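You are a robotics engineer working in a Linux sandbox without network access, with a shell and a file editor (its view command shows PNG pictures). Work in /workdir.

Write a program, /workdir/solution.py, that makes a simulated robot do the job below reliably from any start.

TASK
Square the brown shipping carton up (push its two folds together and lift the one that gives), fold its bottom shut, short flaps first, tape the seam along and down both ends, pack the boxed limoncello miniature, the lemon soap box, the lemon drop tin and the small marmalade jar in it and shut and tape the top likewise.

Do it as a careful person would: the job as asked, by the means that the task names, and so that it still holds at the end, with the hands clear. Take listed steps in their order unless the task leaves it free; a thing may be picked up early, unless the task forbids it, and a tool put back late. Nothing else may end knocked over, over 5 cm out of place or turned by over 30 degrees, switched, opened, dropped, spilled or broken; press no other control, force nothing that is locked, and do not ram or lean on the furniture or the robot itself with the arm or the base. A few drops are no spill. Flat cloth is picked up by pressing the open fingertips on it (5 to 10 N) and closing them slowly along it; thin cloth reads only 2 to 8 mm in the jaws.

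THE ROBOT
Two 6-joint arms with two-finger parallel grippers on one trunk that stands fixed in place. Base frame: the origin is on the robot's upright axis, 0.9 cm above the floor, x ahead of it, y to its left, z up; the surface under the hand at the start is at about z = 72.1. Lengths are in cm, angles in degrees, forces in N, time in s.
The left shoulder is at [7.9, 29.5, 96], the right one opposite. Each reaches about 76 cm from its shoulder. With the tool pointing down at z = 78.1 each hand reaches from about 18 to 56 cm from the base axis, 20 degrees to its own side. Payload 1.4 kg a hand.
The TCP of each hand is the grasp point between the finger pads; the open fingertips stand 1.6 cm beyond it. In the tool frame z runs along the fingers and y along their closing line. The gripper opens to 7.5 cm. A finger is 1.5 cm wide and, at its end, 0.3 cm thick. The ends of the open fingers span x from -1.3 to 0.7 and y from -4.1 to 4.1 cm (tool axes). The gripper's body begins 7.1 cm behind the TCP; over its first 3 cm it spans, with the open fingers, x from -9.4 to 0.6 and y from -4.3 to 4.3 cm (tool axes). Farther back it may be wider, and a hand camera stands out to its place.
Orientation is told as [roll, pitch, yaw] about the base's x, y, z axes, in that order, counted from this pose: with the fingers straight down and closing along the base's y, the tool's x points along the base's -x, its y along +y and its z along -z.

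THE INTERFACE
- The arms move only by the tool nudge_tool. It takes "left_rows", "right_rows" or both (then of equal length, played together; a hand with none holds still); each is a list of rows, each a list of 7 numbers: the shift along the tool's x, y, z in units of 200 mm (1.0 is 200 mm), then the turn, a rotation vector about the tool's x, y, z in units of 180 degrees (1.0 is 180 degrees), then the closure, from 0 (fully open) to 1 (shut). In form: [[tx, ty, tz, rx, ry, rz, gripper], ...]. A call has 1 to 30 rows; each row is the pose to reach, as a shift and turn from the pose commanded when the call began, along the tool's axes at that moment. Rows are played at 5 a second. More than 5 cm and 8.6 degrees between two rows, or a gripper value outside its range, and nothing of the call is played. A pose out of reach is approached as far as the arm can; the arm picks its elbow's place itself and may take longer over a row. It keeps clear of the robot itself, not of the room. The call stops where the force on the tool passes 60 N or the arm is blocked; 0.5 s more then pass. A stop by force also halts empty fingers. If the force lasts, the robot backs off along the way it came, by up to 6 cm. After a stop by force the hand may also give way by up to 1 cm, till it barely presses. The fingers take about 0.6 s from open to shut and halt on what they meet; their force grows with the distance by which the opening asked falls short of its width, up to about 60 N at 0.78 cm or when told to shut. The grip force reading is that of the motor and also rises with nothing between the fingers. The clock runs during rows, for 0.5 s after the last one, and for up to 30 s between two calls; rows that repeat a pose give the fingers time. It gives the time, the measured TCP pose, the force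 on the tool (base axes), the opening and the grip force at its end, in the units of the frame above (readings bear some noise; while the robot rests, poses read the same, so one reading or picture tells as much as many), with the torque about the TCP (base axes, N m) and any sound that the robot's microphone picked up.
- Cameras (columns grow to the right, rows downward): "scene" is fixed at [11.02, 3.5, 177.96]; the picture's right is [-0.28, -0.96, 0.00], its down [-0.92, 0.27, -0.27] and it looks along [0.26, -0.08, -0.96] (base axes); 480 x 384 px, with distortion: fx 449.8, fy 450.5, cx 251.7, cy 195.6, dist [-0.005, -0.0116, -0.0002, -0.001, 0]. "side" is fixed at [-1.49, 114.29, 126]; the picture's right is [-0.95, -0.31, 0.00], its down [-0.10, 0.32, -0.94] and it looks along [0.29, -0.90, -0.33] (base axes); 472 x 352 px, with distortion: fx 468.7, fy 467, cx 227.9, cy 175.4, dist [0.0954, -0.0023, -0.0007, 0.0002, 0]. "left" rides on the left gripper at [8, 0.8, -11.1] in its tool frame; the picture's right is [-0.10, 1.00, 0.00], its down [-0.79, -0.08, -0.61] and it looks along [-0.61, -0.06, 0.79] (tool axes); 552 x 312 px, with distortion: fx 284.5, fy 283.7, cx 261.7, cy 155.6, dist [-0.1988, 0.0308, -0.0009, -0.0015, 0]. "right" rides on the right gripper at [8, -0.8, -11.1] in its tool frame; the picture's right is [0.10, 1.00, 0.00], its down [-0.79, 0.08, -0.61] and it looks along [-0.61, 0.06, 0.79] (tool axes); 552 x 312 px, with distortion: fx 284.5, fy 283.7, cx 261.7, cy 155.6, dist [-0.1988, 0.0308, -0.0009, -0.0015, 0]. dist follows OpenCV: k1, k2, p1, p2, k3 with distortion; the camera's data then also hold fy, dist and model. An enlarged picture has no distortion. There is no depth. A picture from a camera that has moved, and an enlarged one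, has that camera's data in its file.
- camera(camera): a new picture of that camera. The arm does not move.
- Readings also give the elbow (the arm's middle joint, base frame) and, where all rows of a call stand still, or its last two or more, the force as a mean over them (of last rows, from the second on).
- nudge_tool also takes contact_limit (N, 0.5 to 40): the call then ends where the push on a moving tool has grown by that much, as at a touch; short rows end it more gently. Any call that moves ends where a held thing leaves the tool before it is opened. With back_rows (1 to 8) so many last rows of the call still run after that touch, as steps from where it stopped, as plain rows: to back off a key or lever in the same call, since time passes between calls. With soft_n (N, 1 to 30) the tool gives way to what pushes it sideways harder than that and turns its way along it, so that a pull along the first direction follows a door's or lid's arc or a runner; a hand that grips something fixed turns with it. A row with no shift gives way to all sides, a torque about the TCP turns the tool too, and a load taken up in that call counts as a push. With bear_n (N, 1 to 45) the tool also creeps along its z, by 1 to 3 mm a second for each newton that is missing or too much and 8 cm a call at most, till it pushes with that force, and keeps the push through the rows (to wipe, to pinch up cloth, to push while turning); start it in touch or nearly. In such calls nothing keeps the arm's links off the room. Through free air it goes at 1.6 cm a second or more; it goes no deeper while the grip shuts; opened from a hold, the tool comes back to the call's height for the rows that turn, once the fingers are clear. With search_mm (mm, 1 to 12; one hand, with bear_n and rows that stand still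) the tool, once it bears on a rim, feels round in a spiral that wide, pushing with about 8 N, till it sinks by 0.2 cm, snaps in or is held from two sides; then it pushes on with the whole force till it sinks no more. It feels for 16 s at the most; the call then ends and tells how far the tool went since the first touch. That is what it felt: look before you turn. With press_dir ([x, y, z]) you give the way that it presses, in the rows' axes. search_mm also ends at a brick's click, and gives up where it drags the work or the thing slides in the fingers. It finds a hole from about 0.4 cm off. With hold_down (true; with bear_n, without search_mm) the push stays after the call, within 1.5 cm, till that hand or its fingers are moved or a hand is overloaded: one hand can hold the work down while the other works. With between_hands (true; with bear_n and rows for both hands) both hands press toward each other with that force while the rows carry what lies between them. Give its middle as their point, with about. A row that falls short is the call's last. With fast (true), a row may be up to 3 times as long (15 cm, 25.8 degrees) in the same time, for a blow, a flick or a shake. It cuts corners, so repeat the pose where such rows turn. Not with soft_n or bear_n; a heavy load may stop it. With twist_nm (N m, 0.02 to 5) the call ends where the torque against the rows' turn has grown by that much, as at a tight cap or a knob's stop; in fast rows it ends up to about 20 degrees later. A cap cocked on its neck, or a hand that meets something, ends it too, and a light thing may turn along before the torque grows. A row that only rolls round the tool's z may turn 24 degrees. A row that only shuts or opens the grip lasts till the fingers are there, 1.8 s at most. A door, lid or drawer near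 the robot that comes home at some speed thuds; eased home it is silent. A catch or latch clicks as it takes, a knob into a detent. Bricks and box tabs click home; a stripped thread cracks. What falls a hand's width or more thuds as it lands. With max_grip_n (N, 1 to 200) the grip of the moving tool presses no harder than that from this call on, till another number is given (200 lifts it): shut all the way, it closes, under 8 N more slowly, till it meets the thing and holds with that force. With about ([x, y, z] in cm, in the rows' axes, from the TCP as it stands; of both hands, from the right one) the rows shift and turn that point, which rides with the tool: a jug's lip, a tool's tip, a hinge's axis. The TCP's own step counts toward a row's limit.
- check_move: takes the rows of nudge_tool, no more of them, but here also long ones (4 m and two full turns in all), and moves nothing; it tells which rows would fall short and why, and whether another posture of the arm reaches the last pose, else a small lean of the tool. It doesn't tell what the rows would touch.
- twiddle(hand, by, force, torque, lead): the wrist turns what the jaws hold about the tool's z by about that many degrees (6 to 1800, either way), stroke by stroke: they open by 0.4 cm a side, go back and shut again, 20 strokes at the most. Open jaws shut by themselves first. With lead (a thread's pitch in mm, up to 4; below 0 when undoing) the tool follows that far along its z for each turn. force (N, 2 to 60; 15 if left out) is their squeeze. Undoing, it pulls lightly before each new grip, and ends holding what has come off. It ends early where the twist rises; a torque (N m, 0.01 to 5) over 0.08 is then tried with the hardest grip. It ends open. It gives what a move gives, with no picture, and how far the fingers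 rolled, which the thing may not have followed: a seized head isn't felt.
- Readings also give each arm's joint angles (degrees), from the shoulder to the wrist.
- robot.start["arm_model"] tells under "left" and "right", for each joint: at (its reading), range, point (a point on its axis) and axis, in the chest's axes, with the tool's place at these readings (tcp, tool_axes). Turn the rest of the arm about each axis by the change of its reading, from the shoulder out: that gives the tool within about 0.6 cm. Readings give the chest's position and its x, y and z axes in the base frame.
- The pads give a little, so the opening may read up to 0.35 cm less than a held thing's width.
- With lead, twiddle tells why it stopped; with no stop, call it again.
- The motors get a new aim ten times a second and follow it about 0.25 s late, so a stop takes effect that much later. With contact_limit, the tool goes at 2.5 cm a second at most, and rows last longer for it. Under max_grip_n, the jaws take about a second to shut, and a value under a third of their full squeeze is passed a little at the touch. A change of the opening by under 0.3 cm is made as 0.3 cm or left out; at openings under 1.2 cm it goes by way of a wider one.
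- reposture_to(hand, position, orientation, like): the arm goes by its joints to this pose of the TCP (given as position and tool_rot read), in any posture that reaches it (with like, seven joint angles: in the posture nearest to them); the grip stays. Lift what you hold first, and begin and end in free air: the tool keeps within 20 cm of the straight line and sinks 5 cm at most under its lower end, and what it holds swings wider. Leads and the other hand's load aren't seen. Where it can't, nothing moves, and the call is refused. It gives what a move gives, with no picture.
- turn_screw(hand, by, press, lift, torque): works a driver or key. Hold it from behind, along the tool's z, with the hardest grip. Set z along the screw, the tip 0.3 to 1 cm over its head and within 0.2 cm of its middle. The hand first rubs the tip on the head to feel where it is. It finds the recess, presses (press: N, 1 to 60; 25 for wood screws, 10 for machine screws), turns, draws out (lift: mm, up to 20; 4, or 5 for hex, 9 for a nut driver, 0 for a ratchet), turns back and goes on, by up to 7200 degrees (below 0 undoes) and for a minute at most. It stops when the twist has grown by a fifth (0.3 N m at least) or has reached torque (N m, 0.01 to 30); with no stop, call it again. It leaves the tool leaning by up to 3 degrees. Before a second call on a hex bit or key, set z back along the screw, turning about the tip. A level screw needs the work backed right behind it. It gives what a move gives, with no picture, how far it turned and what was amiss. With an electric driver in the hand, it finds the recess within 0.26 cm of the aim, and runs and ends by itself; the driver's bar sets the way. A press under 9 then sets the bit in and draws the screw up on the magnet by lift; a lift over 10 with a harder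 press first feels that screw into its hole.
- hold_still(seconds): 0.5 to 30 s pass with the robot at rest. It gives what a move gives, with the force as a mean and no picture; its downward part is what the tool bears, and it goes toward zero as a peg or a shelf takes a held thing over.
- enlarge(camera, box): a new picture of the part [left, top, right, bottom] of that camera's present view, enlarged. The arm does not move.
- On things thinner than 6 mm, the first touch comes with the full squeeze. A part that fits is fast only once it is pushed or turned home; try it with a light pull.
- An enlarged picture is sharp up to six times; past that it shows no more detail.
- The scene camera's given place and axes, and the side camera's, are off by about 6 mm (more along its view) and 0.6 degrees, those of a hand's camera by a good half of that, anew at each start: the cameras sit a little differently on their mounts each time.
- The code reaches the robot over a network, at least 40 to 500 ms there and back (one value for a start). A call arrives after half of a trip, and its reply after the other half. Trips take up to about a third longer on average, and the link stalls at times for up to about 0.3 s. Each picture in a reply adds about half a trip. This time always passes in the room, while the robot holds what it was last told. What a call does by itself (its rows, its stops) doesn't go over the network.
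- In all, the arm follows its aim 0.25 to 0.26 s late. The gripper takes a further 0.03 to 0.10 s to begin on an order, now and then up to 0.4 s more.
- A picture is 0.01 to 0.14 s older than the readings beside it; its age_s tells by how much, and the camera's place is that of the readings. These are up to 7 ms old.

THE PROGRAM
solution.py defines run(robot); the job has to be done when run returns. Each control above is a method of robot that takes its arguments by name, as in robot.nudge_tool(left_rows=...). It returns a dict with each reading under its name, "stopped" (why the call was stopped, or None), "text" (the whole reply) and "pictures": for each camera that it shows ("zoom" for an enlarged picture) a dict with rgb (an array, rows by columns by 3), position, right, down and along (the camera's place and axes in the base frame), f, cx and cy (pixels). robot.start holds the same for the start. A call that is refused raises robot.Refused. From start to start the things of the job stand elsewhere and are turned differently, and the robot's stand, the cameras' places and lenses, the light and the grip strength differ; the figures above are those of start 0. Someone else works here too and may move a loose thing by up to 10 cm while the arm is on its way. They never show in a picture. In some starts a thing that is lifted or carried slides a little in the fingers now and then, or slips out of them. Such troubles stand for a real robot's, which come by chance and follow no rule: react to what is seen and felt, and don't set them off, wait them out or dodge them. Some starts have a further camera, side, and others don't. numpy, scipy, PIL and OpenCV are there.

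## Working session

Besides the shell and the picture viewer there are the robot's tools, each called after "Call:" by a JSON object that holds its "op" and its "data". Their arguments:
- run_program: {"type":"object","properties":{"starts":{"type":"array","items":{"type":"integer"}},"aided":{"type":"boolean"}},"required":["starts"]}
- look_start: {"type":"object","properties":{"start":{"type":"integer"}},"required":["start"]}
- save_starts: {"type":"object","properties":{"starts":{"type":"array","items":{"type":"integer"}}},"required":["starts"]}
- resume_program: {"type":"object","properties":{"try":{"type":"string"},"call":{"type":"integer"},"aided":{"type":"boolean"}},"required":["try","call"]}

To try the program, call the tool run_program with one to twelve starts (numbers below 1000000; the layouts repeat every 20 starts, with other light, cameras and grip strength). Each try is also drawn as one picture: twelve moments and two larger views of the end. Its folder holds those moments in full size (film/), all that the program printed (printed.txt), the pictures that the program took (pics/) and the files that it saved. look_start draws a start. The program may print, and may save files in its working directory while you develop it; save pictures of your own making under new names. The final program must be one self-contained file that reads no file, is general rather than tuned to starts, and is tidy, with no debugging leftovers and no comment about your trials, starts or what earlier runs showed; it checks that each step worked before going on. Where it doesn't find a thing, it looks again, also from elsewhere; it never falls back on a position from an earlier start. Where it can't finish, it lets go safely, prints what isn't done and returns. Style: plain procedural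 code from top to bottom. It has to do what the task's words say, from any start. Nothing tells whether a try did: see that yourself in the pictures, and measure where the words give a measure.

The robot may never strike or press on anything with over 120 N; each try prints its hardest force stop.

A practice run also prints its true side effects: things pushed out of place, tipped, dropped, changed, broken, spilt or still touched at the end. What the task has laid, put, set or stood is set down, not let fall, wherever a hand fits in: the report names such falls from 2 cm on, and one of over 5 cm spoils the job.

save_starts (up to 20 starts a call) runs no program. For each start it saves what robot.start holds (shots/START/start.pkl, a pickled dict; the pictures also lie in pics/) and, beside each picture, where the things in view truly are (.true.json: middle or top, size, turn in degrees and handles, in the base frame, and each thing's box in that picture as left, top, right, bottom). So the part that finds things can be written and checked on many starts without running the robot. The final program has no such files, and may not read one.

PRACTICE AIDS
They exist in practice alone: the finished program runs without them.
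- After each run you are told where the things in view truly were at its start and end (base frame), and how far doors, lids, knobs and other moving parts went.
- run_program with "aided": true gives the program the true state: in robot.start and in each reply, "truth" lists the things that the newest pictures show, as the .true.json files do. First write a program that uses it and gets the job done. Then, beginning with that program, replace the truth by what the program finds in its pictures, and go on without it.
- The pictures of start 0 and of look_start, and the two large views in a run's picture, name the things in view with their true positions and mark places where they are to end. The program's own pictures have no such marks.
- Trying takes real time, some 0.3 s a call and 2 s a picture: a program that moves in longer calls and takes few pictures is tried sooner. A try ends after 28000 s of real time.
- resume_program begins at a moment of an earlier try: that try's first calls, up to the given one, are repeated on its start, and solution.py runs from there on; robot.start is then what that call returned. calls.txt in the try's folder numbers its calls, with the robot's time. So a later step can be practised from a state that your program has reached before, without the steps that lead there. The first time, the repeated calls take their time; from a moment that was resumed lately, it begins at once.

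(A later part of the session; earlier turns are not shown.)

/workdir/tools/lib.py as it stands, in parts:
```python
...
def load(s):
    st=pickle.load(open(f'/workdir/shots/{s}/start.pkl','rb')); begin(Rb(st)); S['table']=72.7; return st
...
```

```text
truly, at the end (base frame, cm): brown shipping carton middle [52.9, -5.0, 77.3], turned -40.0 degrees; boxed limoncello miniature middle [49.6, -5.6, 74.8], turned -37.0 degrees; brown shipping carton inside top [48.0, -10.9, 72.9], turned -40.0 degrees; lemon soap box middle [43.0, -8.1, 74.4], turned -39.0 degrees; lemon drop tin middle [43.3, -8.1, 77.5], turned -145.0 degrees; small marmalade jar middle [48.3, -12.5, 74.4], turned -6.0 degrees
truly, parts that move: brown shipping carton left wall turns from 90 (shut) to 0 (open) degrees: 2 at the start, 2 to 135 on the way, 88.2 at the end; brown shipping carton left top flap turns from 90 (shut) to 0 (open) degrees: 0 at the start, -57 to 111.7 on the way, 90 at the end; brown shipping carton front top flap turns from 90 (shut) to 0 (open) degrees: 0 at the start, -2.5 to 90.3 on the way, 90.3 at the end; brown shipping carton left bottom flap turns from 90 (shut) to 0 (open) degrees: 0 at the start, -0.3 to 156.4 on the way, 89.7 at the end; brown shipping carton front bottom flap turns from 90 (shut) to 0 (open) degrees: 0 at the start, -2.4 to 90.3 on the way, 90 at the end; brown shipping carton back wall turns from 90 (shut) to 0 (open) degrees: 178 at the start, 45 to 178 on the way, 91.8 at the end; brown shipping carton back top flap turns from 90 (shut) to 0 (open) degrees: 0 at the start, -2.2 to 90.3 on the way, 90.2 at the end; brown shipping carton back bottom flap turns from 90 (shut) to 0 (open) degrees: 0 at the start, -3 to 90.3 on the way,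 90 at the end
[ WARN:0@1800.460] global loadsave.cpp:1063 imwrite_ Unsupported depth image for selected encoder is fallbacked to CV_8U.
Trouble: the end of the tape does not stick
Trouble: the carton gives way to the tape gun
Trouble: the tape gun cannot be taken
Trouble: the tape gun cannot be taken
Trouble: the tape gun cannot be taken
Not done: tape the top, put the tape gun back

start 118: the program ran to its end; ended at 488 s after 231 calls; force stops 0; side effects: none; picture: runs/107_start118/film.png
truly, at the start (base frame, cm): brown shipping carton middle [29.6, -19.8, 72.7], turned -86.0 degrees; boxed limoncello miniature middle [35.6, 14.2, 75.1], turned -130.0 degrees; brown shipping carton inside top [25.1, -20.2, 80.3], turned -86.0 degrees; lemon soap box middle [29.4, 20.0, 74.7], turned -130.0 degrees; lemon drop tin middle [46.3, 10.1, 74.8], turned -133.0 degrees; small marmalade jar middle [40.4, 3.8, 75.4], turned -133.0 degrees; order board middle [37.1, 12.8, 72.9], turned -133.0 degrees; brown shipping carton back top flap middle [39.5, -34.2, 73.6], turned to 0.0 degrees (shut 90.0, open 0.0); brown shipping carton back wall middle [30.6, -34.8, 73.6], turned to 178.0 degrees (shut 90.0, open 0.0); brown shipping carton front top flap middle [38.4, -19.2, 72.7], turned to 0.0 degrees (shut 90.0, open 0.0); brown shipping carton left top flap middle [37.8, -15.7, 73.3], turned to 0.0 degrees (shut 90.0, open 0.0); brown shipping carton left wall middle [29.3, -16.3, 73.3], turned to 2.0 degrees (shut 90.0, open 0.0); brown shipping carton back bottom flap middle [21.8, -35.4, 73.6], turned to 0.0 degrees (shut 90.0, open 0.0); brown shipping carton front bottom flap middle [20.7, -20.5, 72.7], turned to 0.0 degrees (shut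 90.0, open 0.0); brown shipping carton left bottom flap middle [20.9, -16.9, 73.3], turned to 0.0 degrees (shut 90.0, open 0.0); carton leaflet middle [66.7, -24.6, 85.8], turned -91.0 degrees
truly, at the end (base frame, cm): brown shipping carton middle [27.9, 20.3, 76.5], turned -53.0 degrees; boxed limoncello miniature middle [28.3, 25.4, 75.1], turned 166.0 degrees; brown shipping carton inside top [23.2, 16.2, 82.7], turned -53.0 degrees; lemon soap box middle [27.3, 30.0, 74.3], turned 166.0 degrees; lemon drop tin middle [46.6, 10.6, 74.8], turned -137.0 degrees; small marmalade jar middle [40.4, 19.5, 75.4], turned -125.0 degrees; brown shipping carton left top flap middle [31.6, 27.7, 81.7], turned to 0.4 degrees (shut 90.0, open 0.0); brown shipping carton left wall middle [25.0, 22.9, 79.5], turned to 19.3 degrees (shut 90.0, open 0.0); brown shipping carton front top flap middle [34.8, 25.4, 78.7], turned to 0.3 degrees (shut 90.0, open 0.0)
truly, parts that move: brown shipping carton back top flap turns from 90 (shut) to 0 (open) degrees: 0 at the start, 0 to 0 on the way, 0 at the end; brown shipping carton back wall turns from 90 (shut) to 0 (open) degrees: 178 at the start, 95.8 to 178 on the way, 160.7 at the end; brown shipping carton front top flap turns from 90 (shut) to 0 (open) degrees: 0 at the start, 0 to 0.3 on the way, 0.3 at the end; brown shipping carton left top flap turns from 90 (shut) to 0 (open) degrees: 0 at the start, 0 to 0.4 on the way, 0.4 at the end; brown shipping carton left wall turns from 90 (shut) to 0 (open) degrees: 2 at the start, 2 to 84.2 on the way, 19.3 at the end; brown shipping carton back bottom flap turns from 90 (shut) to 0 (open) degrees: 0 at the start, -2.5 to 1.6 on the way, 1.1 at the end; brown shipping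 carton front bottom flap turns from 90 (shut) to 0 (open) degrees: 0 at the start, -6.1 to 2.1 on the way, 1.3 at the end; brown shipping carton left bottom flap turns from 90 (shut) to 0 (open) degrees: 0 at the start, -0.5 to 0.3 on the way, -0.5 at the end
Trouble: the left hand cannot reach where it should go
Trouble: the carton is not to be seen
Trouble: the carton is not to be seen
Not done: square the carton, fold the bottom shut, tape the bottom, pack the goods, fold the top shut, tape the top, put the tape gun back

start 107: the program ran to its end; ended at 2075 s after 1112 calls; force stops 0; side effects: none; picture: runs/107_start107/film.png
truly, at the start (base frame, cm): brown shipping carton middle [44.1, -1.3, 73.7], turned -75.0 degrees; boxed limoncello miniature middle [42.2, 30.9, 76.2], turned 155.0 degrees; brown shipping carton inside top [39.8, -2.5, 81.4], turned -75.0 degrees; lemon soap box middle [46.1, 38.3, 75.8], turned 155.0 degrees; lemon drop tin middle [41.4, 19.6, 75.7], turned 152.0 degrees; small marmalade jar middle [33.2, 23.9, 76.3], turned 152.0 degrees; brown shipping carton left bottom flap middle [35.0, -0.1, 74.4], turned to 0.0 degrees (shut 90.0, open 0.0); brown shipping carton front bottom flap middle [35.5, -3.6, 73.7], turned to 0.0 degrees (shut 90.0, open 0.0); order board middle [41.2, 29.1, 73.9], turned 152.0 degrees; brown shipping carton left wall middle [43.2, 2.0, 74.4], turned to 2.0 degrees (shut 90.0, open 0.0); brown shipping carton back bottom flap middle [39.4, -18.1, 74.6], turned to 0.0 degrees (shut 90.0, open 0.0); brown shipping carton back wall middle [48.0, -15.8, 74.6], turned to 178.0 degrees (shut 90.0, open 0.0); brown shipping carton left top flap middle [51.4, 4.2, 74.4],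 turned to 0.0 degrees (shut 90.0, open 0.0); brown shipping carton front top flap middle [52.7, 1.0, 73.7], turned to 0.0 degrees (shut 90.0, open 0.0); brown shipping carton back top flap middle [56.6, -13.5, 74.6], turned to 0.0 degrees (shut 90.0, open 0.0)
truly, at the end (base frame, cm): brown shipping carton middle [53.3, -8.2, 78.8], turned -44.0 degrees; boxed limoncello miniature middle [50.3, -8.3, 76.1], turned 137.0 degrees; brown shipping carton inside top [48.0, -13.8, 74.3], turned -44.0 degrees; lemon soap box middle [43.2, -11.1, 75.8], turned 136.0 degrees; lemon drop tin middle [43.5, -11.2, 78.7], turned -56.0 degrees; small marmalade jar middle [48.3, -15.9, 76.1], turned 107.0 degrees
truly, parts that move: brown shipping carton left bottom flap turns from 90 (shut) to 0 (open) degrees: 0 at the start, -0.8 to 155.2 on the way, 89.7 at the end; brown shipping carton front bottom flap turns from 90 (shut) to 0 (open) degrees: 0 at the start, -5.1 to 90.3 on the way, 90 at the end; brown shipping carton left wall turns from 90 (shut) to 0 (open) degrees: 2 at the start, 2 to 135 on the way, 88.4 at the end; brown shipping carton back bottom flap turns from 90 (shut) to 0 (open) degrees: 0 at the start, -5.1 to 90.3 on the way, 90 at the end; brown shipping carton back wall turns from 90 (shut) to 0 (open) degrees: 178 at the start, 45 to 178 on the way, 91.6 at the end; brown shipping carton left top flap turns from 90 (shut) to 0 (open) degrees: 0 at the start, -53.3 to 109.5 on the way, 90 at the end; brown shipping carton front top flap turns from 90 (shut) to 0 (open) degrees: 0 at the start, -2.9 to 90.3 on the way, 90.3 at the end; brown shipping carton back top flap turns from 90 (shut) to 0 (open) degrees: 0 at the start, -2.2 to 90.3 on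 the way, 90.3 at the end
[ WARN:0@1515.936] global loadsave.cpp:1063 imwrite_ Unsupported depth image for selected encoder is fallbacked to CV_8U.
The carton is packed, and taped at both ends.

start 110: the program ran to its end; ended at 2139 s after 1123 calls; force stops 0; side effects: order mini broken; picture: runs/107_start110/film.png
truly, at the start (base frame, cm): brown shipping carton middle [49.3, -6.8, 72.6], turned -31.0 degrees; boxed limoncello miniature middle [35.6, 30.7, 75.1], turned -175.0 degrees; brown shipping carton inside top [47.0, -10.6, 80.3], turned -31.0 degrees; lemon soap box middle [35.2, 39.7, 74.7], turned -175.0 degrees; lemon drop tin middle [40.8, 19.7, 74.7], turned -178.0 degrees; small marmalade jar middle [31.2, 19.3, 75.4], turned -178.0 degrees; order board middle [35.7, 28.6, 72.8], turned -178.0 degrees; brown shipping carton left bottom flap middle [41.9, -12.2, 73.2], turned to 0.0 degrees (shut 90.0, open 0.0); brown shipping carton left wall middle [46.3, -4.9, 73.2], turned to 2.0 degrees (shut 90.0, open 0.0); brown shipping carton front bottom flap middle [44.7, -14.3, 72.6], turned to 0.0 degrees (shut 90.0, open 0.0); brown shipping carton left top flap middle [50.8, 2.3, 73.2], turned to 0.0 degrees (shut 90.0, open 0.0); brown shipping carton front top flap middle [54.0, 0.8, 72.6], turned to 0.0 degrees (shut 90.0, open 0.0); brown shipping carton back bottom flap middle [57.5, -22.2, 73.5], turned to 0.0 degrees (shut 90.0, open 0.0); brown shipping carton back wall middle [62.1, -14.6, 73.5], turned to 178.0 degrees (shut 90.0, open 0.0); brown shipping carton back top flap middle [66.8, -7.0, 73.5], turned to 0.0 degrees (shut 90.0, open 0.0)
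truly, at the end (base frame, cm): brown shipping carton middle [54.9, -6.0, 77.6], turned -41.0 degrees; boxed limoncello miniature middle [51.3, -7.2, 74.9], turned -39.0 degrees; brown shipping carton inside top [49.9, -11.8, 73.2], turned -41.0 degrees; lemon soap box middle [44.9, -9.4, 74.6], turned 137.0 degrees; lemon drop tin middle [45.5, -9.5, 77.5], turned -101.0 degrees; small marmalade jar middle [49.8, -13.7, 74.9], turned 4.0 degrees
truly, parts that move: brown shipping carton left bottom flap turns from 90 (shut) to 0 (open) degrees: 0 at the start, -0.5 to 156.1 on the way, 89.7 at the end; brown shipping carton left wall turns from 90 (shut) to 0 (open) degrees: 2 at the start, 2 to 135 on the way, 88.6 at the end; brown shipping carton front bottom flap turns from 90 (shut) to 0 (open) degrees: 0 at the start, -2.2 to 90.3 on the way, 90 at the end; brown shipping carton left top flap turns from 90 (shut) to 0 (open) degrees: 0 at the start, -50 to 107.7 on the way, 90 at the end; brown shipping carton front top flap turns from 90 (shut) to 0 (open) degrees: 0 at the start, -1.4 to 90.3 on the way, 90.3 at the end; brown shipping carton back bottom flap turns from 90 (shut) to 0 (open) degrees: 0 at the start, -4.4 to 90.3 on the way, 90 at the end; brown shipping carton back wall turns from 90 (shut) to 0 (open) degrees: 178 at the start, 45 to 178 on the way, 91.4 at the end; brown shipping carton back top flap turns from 90 (shut) to 0 (open) degrees: 0 at the start, -5.6 to 90.3 on the way, 90.2 at the end
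[ WARN:0@1569.595] global loadsave.cpp:1063 imwrite_ Unsupported depth image for selected encoder is fallbacked to CV_8U.
The carton is packed, and taped at both ends.

start 108: the program ran to its end; ended at 1820 s after 884 calls; force stops 0; side effects: none; picture: runs/107_start108/film.png
truly, at the start (base frame, cm): brown shipping carton middle [30.8, -9.9, 72.7], turned -13.0 degrees; boxed limoncello miniature middle [41.7, 19.4, 75.3], turned 72.0 degrees; brown shipping carton inside top [29.7, -14.3, 80.4], turned -13.0 degrees; lemon soap box middle [49.7, 16.3, 74.9], turned 72.0 degrees; lemon drop tin middle [30.0, 19.0, 74.7], turned 69.0 degrees; small marmalade jar middle [33.4, 27.6, 75.6], turned 69.0 degrees; brown shipping carton back wall middle [45.4, -13.3, 73.7], turned to 178.0 degrees (shut 90.0, open 0.0); brown shipping carton back bottom flap middle [43.3, -22.0, 73.7], turned to 0.0 degrees (shut 90.0, open 0.0); brown shipping carton front bottom flap middle [28.7, -18.6, 72.7], turned to 0.0 degrees (shut 90.0, open 0.0); brown shipping carton left wall middle [27.3, -9.1, 73.4], turned to 2.0 degrees (shut 90.0, open 0.0); brown shipping carton left bottom flap middle [25.4, -17.4, 73.4], turned to 0.0 degrees (shut 90.0, open 0.0); brown shipping carton back top flap middle [47.4, -4.7, 73.7], turned to 0.0 degrees (shut 90.0, open 0.0); brown shipping carton front top flap middle [32.8, -1.3, 72.7], turned to 0.0 degrees (shut 90.0, open 0.0); brown shipping carton left top flap middle [29.3, -0.9, 73.4], turned to 0.0 degrees (shut 90.0, open 0.0); brown shipping carton right top flap middle [50.7, -5.9, 73.0], turned to -0.0 degrees (shut 90.0, open 0.0); order board middle [39.8, 20.2, 73.0], turned 69.0 degrees
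truly, at the end (base frame, cm): brown shipping carton middle [42.8, -21.1, 85.2], turned -48.0 degrees; boxed limoncello miniature middle [41.7, 19.4, 75.3], turned 72.0 degrees; brown shipping carton inside top [48.5, -16.0, 89.7], turned -48.0 degrees; lemon soap box middle [49.7, 16.3, 74.9], turned 72.0 degrees; lemon drop tin middle [30.0, 19.0, 74.7], turned 69.0 degrees; small marmalade jar middle [33.4, 27.6, 75.6], turned 69.0 degrees; brown shipping carton front bottom flap middle [45.7, -18.5, 90.3], turned to 90.1 degrees (shut 90.0, open 0.0); brown shipping carton right bottom flap middle [53.5, -21.4, 89.9], turned to 90.0 degrees (shut 90.0, open 0.0); brown shipping carton left bottom flap middle [43.6, -10.5, 89.9], turned to 90.0 degrees (shut 90.0, open 0.0); brown shipping carton back bottom flap middle [51.4, -13.4, 90.3], turned to 90.3 degrees (shut 90.0, open 0.0)
truly, parts that move: brown shipping carton back wall turns from 90 (shut) to 0 (open) degrees: 178 at the start, 45 to 178 on the way, 90.2 at the end; brown shipping carton back bottom flap turns from 90 (shut) to 0 (open) degrees: 0 at the start, -3.7 to 90.3 on the way, 90.3 at the end; brown shipping carton front bottom flap turns from 90 (shut) to 0 (open) degrees: 0 at the start, -3.6 to 90.3 on the way, 90.1 at the end; brown shipping carton left wall turns from 90 (shut) to 0 (open) degrees: 2 at the start, 2 to 135 on the way, 89.8 at the end; brown shipping carton left bottom flap turns from 90 (shut) to 0 (open) degrees: 0 at the start, 0 to 153.2 on the way, 90 at the end; brown shipping carton back top flap turns from 90 (shut) to 0 (open) degrees: 0 at the start, -0.5 to 12 on the way, 1.4 at the end; brown shipping carton front top flap turns from 90 (shut) to 0 (open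) degrees: 0 at the start, -1.7 to 6.5 on the way, 1.1 at the end; brown shipping carton left top flap turns from 90 (shut) to 0 (open) degrees: 0 at the start, 0 to 0.4 on the way, 0.2 at the end
Trouble: the carton gives way to the tape gun
Trouble: the carton gives way to the tape gun
Trouble: the carton gives way to the tape gun
Trouble: the carton gives way to the tape gun
Trouble: the carton gives way to the tape gun
Not done: tape the bottom, pack the goods, fold the top shut, tape the top, put the tape gun back

start 103: the program ran to its end; ended at 1961 s after 1126 calls; force stops 0; side effects: none; picture: runs/107_start103/film.png
truly, at the start (base frame, cm): brown shipping carton middle [37.4, -17.9, 73.1], turned -74.0 degrees; boxed limoncello miniature middle [49.3, 16.1, 75.5], turned -150.0 degrees; brown shipping carton inside top [33.1, -19.1, 80.7], turned -74.0 degrees; lemon soap box middle [45.3, 24.0, 75.1], turned -150.0 degrees; lemon drop tin middle [58.5, 8.6, 75.2], turned -153.0 degrees; small marmalade jar middle [50.0, 4.2, 75.7], turned -153.0 degrees; brown shipping carton left bottom flap middle [28.2, -16.8, 73.7], turned to 0.0 degrees (shut 90.0, open 0.0); brown shipping carton front bottom flap middle [28.8, -20.3, 73.1], turned to 0.0 degrees (shut 90.0, open 0.0); brown shipping carton left wall middle [36.4, -14.5, 73.7], turned to 2.0 degrees (shut 90.0, open 0.0); brown shipping carton back bottom flap middle [33.0, -34.7, 74.0], turned to 0.0 degrees (shut 90.0, open 0.0); brown shipping carton back wall middle [41.5, -32.3, 74.0], turned to 178.0 degrees (shut 90.0, open 0.0); brown shipping carton left top flap middle [44.6, -12.1, 73.7], turned to 0.0 degrees (shut 90.0, open 0.0); brown shipping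 carton front top flap middle [45.9, -15.4, 73.1], turned to 0.0 degrees (shut 90.0, open 0.0); brown shipping carton back top flap middle [50.0, -29.8, 74.0], turned to 0.0 degrees (shut 90.0, open 0.0); terracotta tile middle [41.5, 59.3, 73.3], turned -94.0 degrees; folded blue t-shirt middle [60.8, 57.1, 78.0], turned -94.0 degrees
truly, at the end (base frame, cm): brown shipping carton middle [52.8, -11.0, 78.1], turned -45.0 degrees; boxed limoncello miniature middle [49.4, -11.7, 75.3], turned -40.0 degrees; brown shipping carton inside top [47.4, -16.5, 73.7], turned -45.0 degrees; lemon soap box middle [42.7, -14.0, 75.0], turned 136.0 degrees; lemon drop tin middle [43.0, -13.7, 77.9], turned 77.0 degrees; small marmalade jar middle [47.7, -18.4, 75.4], turned -178.0 degrees; brown shipping carton back top flap middle [44.8, -19.3, 83.2], turned to 90.2 degrees (shut 90.0, open 0.0)
truly, parts that move: brown shipping carton left bottom flap turns from 90 (shut) to 0 (open) degrees: 0 at the start, -0.3 to 153.6 on the way, 89.7 at the end; brown shipping carton front bottom flap turns from 90 (shut) to 0 (open) degrees: 0 at the start, -2.3 to 90.3 on the way, 90 at the end; brown shipping carton left wall turns from 90 (shut) to 0 (open) degrees: 2 at the start, 2 to 135 on the way, 89.4 at the end; brown shipping carton back bottom flap turns from 90 (shut) to 0 (open) degrees: 0 at the start, -2.3 to 90.3 on the way, 90 at the end; brown shipping carton back wall turns from 90 (shut) to 0 (open) degrees: 178 at the start, 45 to 178 on the way, 90.6 at the end; brown shipping carton left top flap turns from 90 (shut) to 0 (open) degrees: 0 at the start, -51.3 to 109.3 on the way, 90 at the end; brown shipping carton front top flap turns from 90 (shut) to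 0 (open) degrees: 0 at the start, -1.8 to 90.3 on the way, 90.3 at the end; brown shipping carton back top flap turns from 90 (shut) to 0 (open) degrees: 0 at the start, -5.5 to 90.3 on the way, 90.2 at the end
[ WARN:0@1497.747] global loadsave.cpp:1063 imwrite_ Unsupported depth image for selected encoder is fallbacked to CV_8U.
The carton is packed, and taped at both ends.
```

```bash
cd /workdir; for s in 115 110; do echo "== $s"; grep -n "heard\|crack\|crash\|thud\|CHECK\|Trouble\|FAILED\|stop" runs/107_start$s/log.txt | cut -c1-170; done; cat src/pack.py
```

```text
== 115
4:CHECKPOINT 1 call 68 clock 172.8
10:Trouble: a hand met something
11:   FAILED [118] play:350 < move:371 < overbend:1363 < square_up:1379
14:CHECKPOINT 2 call 142 clock 399.8
25:CHECKPOINT 3 call 330 clock 722.5
34:   [417] heard: snap
38:CHECKPOINT 4 call 441 clock 975.5
52:   [589] heard: crack
88:CHECKPOINT 5 call 790 clock 1678.8
93:   [872] stopped in row 4 (right hand): the held thing left the tool; the commanded pose is now the measured one
99:CHECKPOINT 6 call 997 clock 2030.7
104:   [1045] heard: snap
108:CHECKPOINT 7 call 1068 clock 2211.0
110:CHECKPOINT 8 call 1087 clock 2250.7
== 110
9:CHECKPOINT 1 call 111 clock 259.7
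16:CHECKPOINT 2 call 185 clock 478.5
22:   [285] stopped in row 4 (right hand): the held thing left the tool; the commanded pose is now the measured one
27:CHECKPOINT 3 call 371 clock 775.1
36:   [457] heard: snap
40:CHECKPOINT 4 call 480 clock 1007.9
54:   [639] stopped in row 1 (right hand): the held thing left the tool; the commanded pose is now the measured one
55:   [642] heard: crack | stopped in row 1 (right hand): the held thing left the tool; the commanded pose is now the measured one
79:CHECKPOINT 5 call 829 clock 1609.3
89:CHECKPOINT 6 call 1028 clock 1921.3
94:   [1076] heard: snap
98:CHECKPOINT 7 call 1098 clock 2094.2
100:CHECKPOINT 8 call 1117 clock 2131.6
# ---------------------------------------------------------------- packing

BERTHS = {'limoncello': (-2.6, -4.0), 'soap box': (-5.5, 1.3), 'jar': (1.9, 1.3), 'tin': (-5.0, 1.0)}
STURDY = ('jar', 'tin')
PITCHES, TILTS = np.arange(-54, 37, 6), np.arange(-20, 21, 5)


def berth(name):
    """Where in the carton a thing is to lie; the end under the right flap stays free, so that this flap can be creased."""
    K, (along, across) = S['carton'], BERTHS[name]
    level = S['sizes']['soap box'][2] if name == 'tin' else 0
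    return pose(at(K, (along, BOARD + level - HEIGHT / 2, across)), rot(UP, heading(K[:3, 0])))


def over_carton(point, margin):
    return (np.abs(at(inv(S['carton']), point)[::2]) < vec(LENGTH, WIDTH) / 2 + margin).all()


def raised(hand, T, rises):
    """Tool poses so far straight above each of these."""
    above = pose(T[..., None, :3, 3] + np.outer(rises, UP), T[..., None, :3, :3])
    return np.where((np.array(rises) > 1)[:, None, None], eased(hand, above), above)


def holds(hand, name, places, pitches, tilts, rises, opening):
    """For each of these poses of a thing and each pitch of the fingers: the merit of the best hold on it, and its tool pose."""
    length, width, height = S['sizes'][name]
    grid = np.stack(np.meshgrid(pitches, tilts, range(0, 360, 15 if length == width else 180), indexing='ij'), -1).reshape(-1, 3)
    R = FINGERS_DOWN @ Rotation.from_euler('yxz', grid, degrees=True).as_matrix()
    tip = np.maximum(min(height - 2.8, 1.3), 0.6 + np.abs(R[:, 2, 1]) * opening / 2)
    overlap = height - tip - np.abs(R[:, 2, 1]) * width / 2
    liking = 3 * np.minimum(overlap - 1.8, 0) - np.abs(grid[:, 0] - 15) / 200 + np.minimum(grid[:, 0] + 20, 0) / 12
    liking -= (grid[:, 1] / 10) ** 2 if opening == FULL_GAP else np.abs(grid[:, 1]) / 20
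    T = np.array(places)[:, None] @ pose(np.outer(tip, UP) - R @ TIP + (R @ vec(0.5, 0, 1.1)) * vec(1, 1, 0), R)
    merit = merits(hand, raised(hand, T.reshape(-1, 4, 4), rises), enough=1.5, opening=opening, boxes=boxes_but(name), touching=True, partner=False)
    merit = (merit.reshape(T.shape[:2]) + liking).reshape(len(places), len(pitches), -1)
    return merit.max(2), np.take_along_axis(T.reshape(*merit.shape, 4, 4), merit.argmax(2)[..., None, None, None], 2)[:, :, 0]


def best_transfer(hand, name, places, bonus=0.0):
    """The best way for a hand to take a thing to one of these places: merit, the place, and the tool poses at both ends."""
    takes, starts = holds(hand, name, [S['poses'][name]], PITCHES, TILTS, (0, 3, 7), FULL_GAP)
    many = len(places) > 1
    able = np.argsort(-takes[0])[:4 if many else None]
    puts, ends = holds(hand, name, places, PITCHES[able], (-10, 0, 10) if many else TILTS, (0, 5, 10), S['sizes'][name][1] + 1)
    merit = np.minimum(takes[:, able], puts) + 0.2 * (takes[:, able] + puts) + np.reshape(bonus, (-1, 1))
    i, k = np.unravel_index(merit.argmax(), merit.shape)
    if S.get('verbose'): print('  ', name, hand, 'take %.1f put %.1f pitch %d' % (takes[0, able[k]], puts[i, k], PITCHES[able[k]]))  #dev
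    return merit[i, k], places[i], starts[0, able[k]], ends[i, k]


def staging_places(name):
    """Free places for a thing, and how well the right hand could pack it from each."""
    length, width, _ = S['sizes'][name]
    spots = grid_of(range(24, 60, 3), range(-24, 12, 3), range(0, 1 if length == width else 180, 20))
    spots = spots[(np.linalg.norm(spots[:, :2] - FEET['right'][:2], axis=1) < 53) & (np.linalg.norm(spots[:, :2] - FEET['left'][:2], axis=1) < 64)]
    places, rim = bench_pose(spots), outline(-S['sizes'][name] / 2, S['sizes'][name] / 2)
    room = room_for(places, rim, -1, name, 'board')
    board, half = S['things']['board'][0]
    off_board = box_distance(np.array([at(G, rim) for G in places]), (board, half + 9 * UP))
    places[:, :3, 3] = [underlay(G[:3, 3]) for G in places]
    free = (room > 1.5) & ((off_board.min(1) > 1.5) | (off_board.max(1) < -0.5))
    pitches = PITCHES[np.argsort(-holds('right', name, [berth(name)], PITCHES, TILTS, (0, 5, 10), width + 1)[0][0])[:3]]
    ease = holds('right', name, places[free], pitches, [0], (0, 7), FULL_GAP)[0].max(1) + 0.1 * np.minimum(room[free], 4)
    best = np.argsort(-ease)[:150]
    return places[free][best], 2 * np.minimum(ease[best] - 1.6, 0)


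def set_down(hand, name, place, T):
    way = raised(hand, T, (19, 14, 10, 7, 4.5, 2, 0.6, -0.1) if over_carton(place[:3, 3], 0) else (6, 2, 0.6, -0.1))
    if name == 'jar' and over_carton(place[:3, 3], 0):
        way[:-2, :3, 3] += S['carton'][:3, 0]
    travel(hand, way[0])
    follow(**{hand: way})
    print('gap %.2f' % gap(hand), end=' '); dbg('at', hand, TIP, place)  #dev
    note_thing(name, place)
    release(hand, gap(hand) + 1.2, way[-3::-1])


def squeeze(hand, width):
    """Closes on a light box again and again, each time a hair further, since the force limit alone is passed at the touch."""
    touched = False
    for opening in np.arange(1.11 * width + 3.2 * abs(measured(hand)[2, 1]), 0.9 * width, -0.055):
        grip(1, **{hand: opening + 0.55})
        grip(1, **{hand: opening})
        if touched and grip_force(hand) > 2.5:
            break
        touched = grip_force(hand) > 1.5
    grip(options={'max_grip_n': float(np.clip(grip_force(hand) + 1, 4, 7.5))}, **{hand: 0})


def transfer(hand, name, place, start, end, wary):
    """Takes a thing up and sets it down elsewhere; tells whether it did."""
    (length, width, height), G = S['sizes'][name], S['poses'][name]
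    travel(hand, eased(hand, shifted(start, 4 * UP) @ pose((0, 0, -4))), FULL_GAP)
    if not see_close(hand, name) and wary:
        return False
    start, G = S['poses'][name] @ inv(G) @ start, S['poses'][name]
    follow(**{hand: raised(hand, start, (6, 3.5, 0, 0))})
    if name in STURDY:
        grip(wait=7, options={'max_grip_n': 12}, **{hand: 0})
    else:
        squeeze(hand, width)
    print('   grip %.2f/%.0f' % (gap(hand), grip_force(hand)), end=' '); dbg('at', hand, TIP, S['poses'][name], ' ')  #dev
    if not 0.75 < gap(hand) / width < 1.2 + 0.3 * (name in STURDY):
        release(hand, FULL_GAP, raised(hand, start, (3, 7)))
        return False
    del S['things'][name]
    S['taken'] = hand, name, G, start
    S['held'][hand] = np.array([(*at(inv(start) @ G, (x * (length - width) / 2, 0, height / 2)), 0.6 * width) for x in (-1, 0, 1)])
    move(speed=8, **{hand: list(raised(hand, start, (3, 7)))})
    set_down(hand, name, place, end)
    return True


def shoves(name):
    """For each way to push a thing low on its side: the thing's poses, and the places of the fingertip."""
    G, size = S['poses'][name], S['sizes'][name]
    for turn in range(0, 360, 30 if size[0] == size[1] else 90):
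        F, (depth, span) = G @ pose(R=rot(UP, turn)), size[:2] if turn % 180 == 0 else size[1::-1]
        for offset, distance in itertools.product([0.01] + [span / 2 - 1.4, 1.4 - span / 2] * int(span > 7), (2.5, 4, 6)):
            pivot = -size[:2] @ size[:2] / 14.5 / offset
            way = [turned(F, at(F, (0, pivot, 0)), UP, math.degrees(t * distance / (pivot - offset))) for t in (0, 0, 0, 0.5, 1, 1)]
            yield np.array(way) @ inv(F) @ G, [at(T, (-depth / 2 - off, offset, z)) for T, off, z in zip(way, (1.4, 1.4, 0.3, 0.3, 0.3, 1), (6, 1, 1, 1, 1, 6))]


def shove(name):
    """A fingertip pushes or turns a thing, if it can be taken better after that; tells whether it did."""
    size, (ways, points) = S['sizes'][name], map(np.array, zip(*shoves(name)))
    places = np.array([ways[0, 0], *ways[:, -1]])
    ease = np.max([np.maximum(holds(hand, name, places, PITCHES, TILTS, (0, 7), FULL_GAP)[0].max(1),
                              -np.linalg.norm(places[:, :3, 3] - FEET[hand], axis=1) / 3) for hand in HANDS], 0)
    gain = ease[1:] - ease[0] + np.minimum(room_for(ways[:, -1], outline(-size / 2, size / 2), -1, name, 'board') - 0.5, 0)
    turns, plans = slanted(range(0, 360, 15), range(8, 66, 8), range(0, 360, 30)), []
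    for i, hand in itertools.product(np.argsort(-gain)[:10], HANDS):
        paths = placed(points[i], turns)
        k, merit = choose(hand, paths, gain[i], 1, opening=0.1, touching=True, partner=False, boxes=boxes_but(name) + [(ways[i] @ pose(size * UP / 2), size / 2)])
        plans.append((merit, hand, paths[k], ways[i, -1]))
    merit, hand, path, goal = max(plans, key=lambda plan: plan[0])
    print('   shove', name, hand, '%.1f' % merit, fm(goal[:2, 3] - ways[0, 0, :2, 3]), '%.0f' % apart(goal, ways[0, 0])[1])  #dev
    if merit < 1.6:
        return False
    travel(hand, path[0], 0.1)
    follow(4, **{hand: path[1:]})
    note_thing(name, goal)
    return True


def find_fallen(name):
    """Finds a thing that has slipped out of a hand; tells whether it lies in the carton."""
    hand = S['taken'][0]
    below = at(measured(hand), TIP)
    release(hand, S['sizes'][name][1] + 1.2, raised(hand, measured(hand), (3, 6)))
    if over_carton(below, -2):
        return True
    note_thing(name, pose(underlay(below)))
    try:
        see_thing(name, 28)
    except Failed:
        if not over_carton(below, 5):
            raise
        return True
    return False


def pack_thing(name):
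    """The right hand packs a thing; if it can't take it well where it lies, the thing is first laid elsewhere."""
    for attempt in range(8):
        see_carton()
        for neighbour in (good for good in GOODS if good in S['poses'] and good != name):
            glance_at(neighbour)
        see_thing(name)
        hand, (merit, *plan) = 'right', best_transfer('right', name, [berth(name)])
        direct = merit > -0.1 - 0.3 * attempt
        if not direct:
            places, ease = staging_places(name)
            hand, (merit, *plan) = max(((h, best_transfer(h, name, places, ease)) for h in HANDS), key=lambda way: way[1][0])
        try:
            if merit < -0.8 - 0.3 * attempt and shove(name):
                continue
            if transfer(hand, name, *plan, attempt < 3) and direct:
                look('right'); true_good(name, True)  #dev
                return
        except Slipped:
            if find_fallen(name):
                return
    raise Failed('the %s cannot be packed' % name)


def pack_goods():
    stand_carton('top')
    flaps = [(wall, 'top') for wall in SHORT]
    for _ in range(2):
        if max(S['folds'].get(flap, 0) for flap in flaps) > -12:
            push_flaps(SHORT, 'top', -55)
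            see_carton(flaps=flaps)
    shift_carton('top', free_place(vec(43, -28, -80), (4, 4, 8)))
    for name in BERTHS:
        if name in S['poses']:
            pack_thing(name)
            S['poses'].pop(name)
            S['things'].pop(name, None)
```

```bash
cd /workdir && sed -n 44,58p runs/107_start115/log.txt | cut -c1-150; sed -n 46,60p runs/107_start110/log.txt | cut -c1-150; cat > /tmp/g.py <<'E'
import pickle,sys
d='/workdir/runs/'+sys.argv[1]; a,b=int(sys.argv[2]),int(sys.argv[3]); h=sys.argv[4]
print(' '.join('%d:%.2f/%.1f%s'%(n,r[h+'_finger_gap'],r[h+'_finger_force'],r.get('heard') or '') for n,r,_ in pickle.load(open(d+'/log.pkl','rb')) if a<=n<=b))
E
python3 /tmp/g.py 107_start115 560 594 right; python3 /tmp/g.py 107_start110 600 646 right; grep -n "def check_loads" -A12 src/base.py
```

```text
   limoncello right take -403.6 put -0.2 pitch 6
   limoncello left take 1.3 put 1.6 pitch -24
   limoncello right take -403.3 put 1.8 pitch 30
   close limoncello 0.64 (-0.6 0.6) 0
   grip 3.88/4 at l (0.09 -0.04 0.74)(-0 -1 0) gap 3.88 at l (0.00 -0.04 1.26)(-2 2 0)
[560] pack_thing: (43 -28 -81) a88  sh0.68 | a89 
   limoncello right take 1.8 put -0.1 pitch -12
   close limoncello 0.74 (0.0 0.2) 0
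   [589] heard: crack
   grip 3.38/7 at r (0.20 0.09 0.75)(-0 1 0) gap 3.38 at r (0.27 0.53 1.36)(-2 -0 -1)
   true limoncello (46.8 -25.1 72.1) in carton (-2.3 -4.6 -4.4) tilt 0 age 0
[607] pack_thing: (43 -28 -81) a88  sh0.65 | a89 
   soap box right take -403.8 put 0.6 pitch 24
   soap box left take 1.4 put 1.6 pitch -24
   soap box right take -403.8 put 1.8 pitch 30
   limoncello right take -11.1 put -17.4 pitch -54
   limoncello left take 1.9 put 2.0 pitch 6
   limoncello right take -11.1 put -2.9 pitch -54
   close limoncello 0.75 (-0.1 0.2) 0
   grip 3.68/4 at l (0.74 -0.10 0.93)(-0 0 0) gap 3.64 at l (-0.68 0.09 0.88)(0 1 -0)
[605] pack_thing: (43 -27 -80) a88  sh0.59 | a87 
   limoncello right take 2.0 put -0.1 pitch -12
   close limoncello 0.77 (-0.1 0.2) 0
   [639] stopped in row 1 (right hand): the held thing left the tool; the commanded pose is now the measured one
   [642] heard: crack | stopped in row 1 (right hand): the held thing left the tool; the commanded pose is now the measured one
   grip 3.21/3 at r (0.33 -0.14 0.79)(0 -0 1) gap 3.16 at r (0.22 0.24 1.46)(-2 -1 2)
   true limoncello (47.0 -24.3 72.8) in carton (-2.2 -4.8 -4.3) tilt 3 age 0
[665] pack_thing: (43 -27 -80) a88  sh0.59 | a87 
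   soap box right take -403.5 put 0.6 pitch 18
   soap box left take 2.1 put 2.1 pitch 6
565:7.50/0.1 567:7.50/0.1 568:7.50/0.1 569:7.50/0.1 570:7.50/0.0 571:4.80/0.0 572:4.20/0.2 573:4.70/0.0 574:4.20/0.1 575:4.70/0.2 576:4.10/0.0 577:4.60/0.2 578:4.10/0.0 579:4.60/0.1 580:4.00/0.0 581:4.50/0.1 582:3.92/1.0 583:4.42/0.1 584:3.92/0.5 585:4.42/0.0 586:3.89/2.8 587:4.30/0.1 588:3.50/35.5 589:3.38/6.8crack 590:3.38/6.0 591:3.38/7.0 592:3.38/6.7 593:3.38/7.4 594:3.38/7.1
600:6.52/0.2 601:6.52/0.0 602:6.52/0.0 603:6.52/0.0 604:6.52/0.1 610:7.50/0.1 612:7.50/0.1 613:7.50/0.1 614:7.50/0.0 615:7.50/0.0 616:4.80/0.1 617:4.20/0.0 618:4.70/0.2 619:4.20/0.0 620:4.70/0.1 621:4.10/0.1 622:4.61/0.1 623:4.10/0.1 624:4.61/0.0 625:4.00/0.0 626:4.49/0.0 627:4.00/0.0 628:4.40/0.0 629:3.91/0.1 630:4.40/0.1 631:3.79/0.1 632:4.30/0.0 633:3.79/0.2 634:4.30/0.0 635:3.71/0.0 636:4.21/0.0 637:3.72/0.6 638:4.21/0.0 639:3.61/11.3 640:3.61/11.6 641:4.12/0.0 642:3.54/0.0crack 643:3.54/0.0 644:4.05/0.1 645:3.54/0.0 646:4.05/0.1
319:def check_loads():
320-    """A thing that has only settled in the fingers is gripped again after a moment; otherwise it has slipped out."""
321-    for hand in filter(load_missing, HANDS):
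322-        note(S['robot'].hold_still(seconds=1.5))
323-        if load_missing(hand):
324-            S['held'][hand] = None
325-            raise Slipped('a thing slipped out of the %s hand' % hand)
326-
327-
328-def play(paths, gaps=None, **options):
329-    """Plays tool poses (base frame, five a second)."""
330-    count = max(len(p) for p in paths.values())
331-    gaps = {hand: (gaps or {}).get(hand, S['gap'][hand]) for hand in paths}
```

```bash
cd /workdir && cat > tools/sq.py <<'E'
import pickle,sys,glob,collections
rows=[]
for f in sorted(glob.glob('/workdir/runs/*/log.pkl')):
    if int(f.split('/')[-2][:3])<int(sys.argv[1]): continue
    try: L=pickle.load(open(f,'rb'))
    except Exception: continue
    for h in('left','right'):
        g=[(r[h+'_finger_gap'],r[h+'_finger_force'],'C' if 'crack' in str(r.get('heard')) else '',n) for n,r,_ in L]
        i=0
        while i<len(g)-4:
            if g[i][0]>7.3 and 4.2<g[i+1][0]<7.2 and 0.3<g[i+1][0]-g[i+2][0]<0.7 and 0.3<g[i+3][0]-g[i+2][0]<0.7:
                j=i+2; seq=[]
                while j<len(g)-2 and g[j+1][0]-g[j][0]>0.2: seq.append(g[j]); j+=2
                seq+= [g[j],g[j+1]]
                print(f.split('/')[-2].replace('start',''),h[0],' '.join('%.2f/%.0f%s'%s[:3] for s in seq[-5:]),end=' | ' if len(rows)%2==0 else '\n'); rows.append(1); i=j
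            i+=1
E
python3 tools/sq.py 99 | cut -c1-150
```

```text
099_10 l 3.88/0 3.78/0 3.71/3 3.71/4 3.71/4 | 099_10 l 4.90/0 4.90/0 4.90/4 4.87/6 4.87/6
099_10 r 3.88/0 3.78/0 3.74/3 3.71/4 3.71/4 | 099_10 r 5.00/0 4.93/1 4.90/4 4.87/10 4.87/10
099_13 l 5.20/0 5.20/0 5.13/2 5.13/4 5.13/5 | 099_13 r 4.26/0 4.16/0 4.13/3 4.11/5 4.11/5
099_13 r 5.20/0 5.20/0 5.13/3 5.13/5 5.13/4 | 099_13 r 5.43/0 5.42/0 5.37/3 5.34/5 5.34/5
099_14 l 4.00/0 4.00/0 3.95/3 3.92/4 3.92/4 | 099_14 l 5.29/0 5.29/0 5.22/2 5.17/55 5.17/55
099_14 r 3.99/0 3.99/0 3.93/3 3.92/4 3.92/5 | 099_14 r 5.26/0 5.26/0 5.24/4 5.24/5 5.24/6
099_16 l 3.91/0 3.91/0 3.87/4 3.87/4 3.87/5 | 099_16 r 4.36/1 4.26/0 4.22/12 3.94/36 3.94/36
099_16 r 5.17/0 5.17/0 5.11/1 5.03/48 5.03/48 | 099_18 l 4.77/1 4.75/0 4.68/3 4.68/5 4.68/4
099_18 r 3.59/0 3.59/0 3.55/3 3.55/5 3.55/5 | 099_18 r 4.83/0 4.79/0 4.75/0 4.66/50 4.66/49
099_19 l 3.70/0 3.62/1 3.58/14 3.59/7 3.59/7 | 099_19 l 4.90/0 4.79/0 4.76/3 4.75/5 4.75/6
099_19 r 3.62/1 3.62/0 3.58/19 3.59/8 3.59/8 | 099_19 r 5.00/0 4.99/0 4.90/1 4.85/3 4.85/3
107_103 l 3.72/0 3.72/1 3.65/2 3.65/5 3.65/5 | 107_103 l 4.83/0 4.83/0 4.75/2 4.75/5 4.75/5
107_103 r 3.61/1 3.61/0 3.57/5 3.57/12 3.57/7 | 107_103 r 4.79/0 4.79/0 4.75/3 4.71/12 4.71/12
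107_107 l 3.92/1 3.92/1 3.86/2 3.84/5 3.84/5 | 107_107 l 5.10/0 5.10/0 5.07/4 5.07/12 5.07/12
107_107 r 3.89/1 3.92/0 3.86/4 3.84/6 3.84/5 | 107_107 r 5.21/0 5.21/0 5.10/1 5.01/57 5.01/57
107_109 l 3.79/0 3.79/0 3.74/2 3.72/4 3.72/4 | 107_109 l 4.97/0 4.97/0 4.90/2 4.87/4 4.87/5
107_109 r 3.82/0 3.82/0 3.74/2 3.72/4 3.72/4 | 107_109 r 4.99/0 4.94/0 4.85/49 4.82/50 4.82/49
107_110 l 3.79/0 3.72/1 3.70/3 3.68/4 3.68/4 | 107_110 l 5.00/0 4.90/0 4.87/4 4.87/5 4.87/5
107_110 r 3.79/0 3.71/0 3.72/1 3.61/11 3.61/12 | 107_110 r 4.89/0 4.89/0 4.86/5 4.83/20 4.84/11
107_112 r 3.82/1 3.82/0 3.77/3 3.77/5 3.77/4 | 107_112 r 5.04/0 5.06/1 4.97/53 4.99/6 4.99/5
107_113 l 5.18/0 5.18/0 5.15/4 5.15/5 5.15/6 | 107_113 r 4.12/0 4.06/1 3.98/2 3.98/4 3.98/4
107_113 r 5.24/0 5.24/0 5.15/1 5.10/51 5.10/51 | 107_114 l 4.10/0 4.00/0 3.95/2 3.85/11 3.85/11
107_114 l 5.25/0 5.28/0 5.22/4 5.22/5 5.22/6 | 107_114 r 4.00/0 4.00/0 3.95/3 3.92/4 3.92/4
107_114 r 5.33/0 5.33/0 5.25/2 5.22/5 5.22/6 | 107_115 l 3.98/1 3.97/0 3.91/2 3.88/4 3.88/4
107_115 l 5.18/0 5.18/0 5.16/4 5.15/5 5.15/6 | 107_115 r 3.92/1 3.92/0 3.89/3 3.50/36 3.38/7C
107_115 r 5.20/0 5.21/0 5.16/3 5.15/5 5.15/5 | 107_116 l 3.92/0 3.92/0 3.88/3 3.84/4 3.84/4
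107_116 r 3.88/0 3.88/0 3.84/3 3.84/4 3.84/5 | 107_116 r 5.16/0 5.16/0 5.08/2 5.08/4 5.08/4
107_117 l 5.38/1 5.30/1 5.26/4 5.26/5 5.26/5 | 107_117 r 4.72/0 4.60/1 4.56/4 4.56/5 4.56/5
107_117 r 4.29/8 4.49/1 4.49/5 4.45/14 4.45/6 | 107_117 r 5.42/0 5.42/1 5.38/12 5.34/52 5.38/8
```

```bash
cd /workdir && grep -n "max_grip_n" src/*.py | cut -c1-170; cat > /tmp/g.py <<'E'
import pickle,sys
for run,h,lo,hi in (('107_start107','right',4.95,5.05),('107_start109','right',4.8,4.87),('107_start112','right',4.9,5.0),('099_start14','left',5.1,5.2),('099_start16','right',3.9,4.0),('107_start115','right',3.4,3.6),('107_start117','right',5.3,5.4),('107_start113','right',5.05,5.12)):
    L=pickle.load(open('/workdir/runs/%s/log.pkl'%run,'rb'))
    i=[k for k,(n,r,_) in enumerate(L) if lo<r[h+'_finger_gap']<hi and r[h+'_finger_force']>30][0]
    print(run,L[i][0],' '.join('[%.1f]%.2f/%.1f%s%s'%(r['clock']-L[k-1][1]['clock'],r[h+'_finger_gap'],r[h+'_finger_force'],r.get('heard') or '','S' if r['stopped'] else '') for k,(n,r,_) in enumerate(L) if i-6<=k<=i+6))
E
python3 /tmp/g.py
```

```text
src/base.py:392:    move(speed=8, options={'max_grip_n': 200}, **{hand: list(way_out)})
src/pack.py:89:    grip(options={'max_grip_n': float(np.clip(grip_force(hand) + 1, 4, 7.5))}, **{hand: 0})
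src/pack.py:101:        grip(wait=7, options={'max_grip_n': 12}, **{hand: 0})
src/tape.py:30:    grip(right=0, wait=7, options={'max_grip_n': 14})
107_start107 702 [1.0]5.21/0.0 [1.2]5.71/0.1 [0.9]5.21/0.1 [1.0]5.71/0.1 [1.1]5.10/0.9 [1.2]5.60/0.1 [2.0]5.01/57.0S [1.5]5.01/56.6 [1.2]5.52/0.0 [1.8]5.10/6.9 [1.4]5.10/7.1 [2.0]5.10/7.6 [6.3]5.10/7.3
107_start109 699 [0.9]5.04/0.1 [1.0]5.52/0.0 [1.0]4.99/0.1 [1.0]5.47/0.0 [0.9]4.94/0.0 [0.8]5.42/0.0 [0.9]4.85/49.3 [0.9]5.35/0.2 [2.0]4.82/50.1S [1.2]4.82/49.4 [1.2]4.87/7.7 [1.8]4.87/7.8 [6.7]4.87/8.4
107_start112 741 [1.1]5.13/0.7 [1.0]5.63/0.4 [1.1]5.04/0.2 [1.1]5.54/0.1 [1.1]5.06/0.9 [1.1]5.45/0.0 [1.1]4.97/52.9 [1.1]5.45/0.1 [1.9]4.99/5.5 [1.4]4.99/5.4 [1.9]4.99/5.8 [6.9]4.99/5.6 [6.5]4.99/6.0
099_start14 610 [1.0]5.29/0.0 [1.0]5.80/0.0 [1.1]5.29/0.4 [1.0]5.80/0.0 [1.1]5.22/1.5 [1.0]5.73/0.0 [1.8]5.17/54.9S [1.3]5.17/54.8 [1.3]5.67/0.1 [1.7]5.21/6.1 [1.3]5.21/5.9 [1.8]5.21/6.8 [6.7]5.21/6.2
099_start16 594 [1.0]4.36/0.6 [0.8]4.86/0.0 [1.1]4.26/0.2 [0.8]4.76/0.1 [0.8]4.22/12.4 [1.0]4.72/0.1 [1.2]3.94/36.3S [1.2]3.94/36.4 [1.2]4.00/9.0 [1.8]4.00/8.8 [7.0]4.00/8.6 [6.6]4.00/8.5 [2.5]4.00/8.6
107_start115 588 [1.3]3.92/1.0 [1.3]4.42/0.1 [6.0]3.92/0.5 [1.2]4.42/0.0 [1.3]3.89/2.8 [1.1]4.30/0.1 [1.1]3.50/35.5 [1.9]3.38/6.8crack [2.1]3.38/6.0 [7.2]3.38/7.0 [3.5]3.38/6.7 [1.2]3.38/7.4 [1.9]3.38/7.1
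107_start117 766 [1.0]5.42/0.1 [1.0]5.93/0.0 [0.8]5.42/0.8 [0.8]5.93/0.0 [0.8]5.38/12.3 [0.8]5.85/0.0 [1.2]5.34/51.7 [1.2]5.38/8.1 [1.9]5.38/7.2 [6.5]5.26/3.9 [0.8]5.26/3.8 [1.4]5.26/3.3 [1.4]5.26/3.9
107_start113 660 [1.3]5.24/0.1 [1.2]5.74/0.0 [1.3]5.24/0.0 [1.3]5.74/0.0 [1.1]5.15/1.3 [1.3]5.66/0.1 [1.8]5.10/50.7S [1.5]5.10/50.7 [1.6]5.60/0.0 [1.7]5.15/5.9 [1.5]5.15/5.7 [2.1]5.15/5.9 [7.1]5.15/5.8
```

```bash
cd /workdir && grep -l "max_grip_n" exp/*.py | xargs ls -lt | head -5; cat exp/g2.py | head -60; grep -l crack runs/*/printed.txt | tr '\n' ' '
```

```text
total 172
drwxr-xr-x   2 agent agent   4096 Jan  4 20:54 tools
drwxr-xr-x 206 agent agent  12288 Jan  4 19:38 runs
-rw-r--r--   1 agent agent 135111 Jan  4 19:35 solution.py
drwxr-xr-x   2 agent agent   4096 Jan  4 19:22 exp
def run(robot):
    robot=dev_begin(robot,STATE)
    H=S['H']; u=toward(160); com=at(inv(H),(-1,-0.5,2.5))
    RL=axes(lean(vec(0.6,-1,0),30),vec(-0.2,1,0))
    L=lambda z: eased('left',tip((47,-5,z),RL))
    move(left=[L(85),L(74.5),pressing('left',L(74.5),(-8*UP,TIP))],gaps={'left':7.5},wait=2); show('hold','left')
    def A(s,z,th,w=4.7): return pressing('right',gun_at(vec(52,-30,73.1+1.2+z)+u*s,u,th)@H,(UP*4.7,com),(UP*(w-4.7),at(inv(H),ROLLER)))
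    def rep(t):
        G=measured('right')@inv(H)
        print(t,'roller',fm(at(G,ROLLER)),'axis',fm(G[:3,2],2),'F',fm(force('right')))
    move(right=A(0,3,45),wait=3); rep('above')
    move(right=A(0,0,45,2),speed=3,wait=3); rep('on')
    move(right=A(0,0,45,-6),speed=3,wait=8); rep('pressed'); robot.camera(camera='left')
    for s in (3,6,10):
        move(right=A(s,0,45,-6),speed=3,wait=3); rep(s)
    move(right=A(11,4,45),speed=3,wait=3); rep('lift');robot.camera(camera='left'); peek('scene',vec(50,-27,75),18)
    u=toward(130)
    def A(s,z,th,w=4.7): return pressing('right',gun_at(vec(43,-34,73.1+1.2+z)+u*s,u,th)@H,(UP*4.7,com),(UP*(w-4.7),at(inv(H),ROLLER)))
    for th in (0,-10,-20,-30,-40):
        for az in (100,130,160,190): print(th,az,fm(solve_arm('right',gun_at(vec(43,-33,74.3),toward(az),th)@H)[1]),end='; ')
runs/018_start15/printed.txt runs/021_start15/printed.txt runs/084_start14/printed.txt runs/085_start14/printed.txt runs/086_start14/printed.txt runs/088_start14/printed.txt runs/089_start14/printed.txt runs/090_start14/printed.txt 
```

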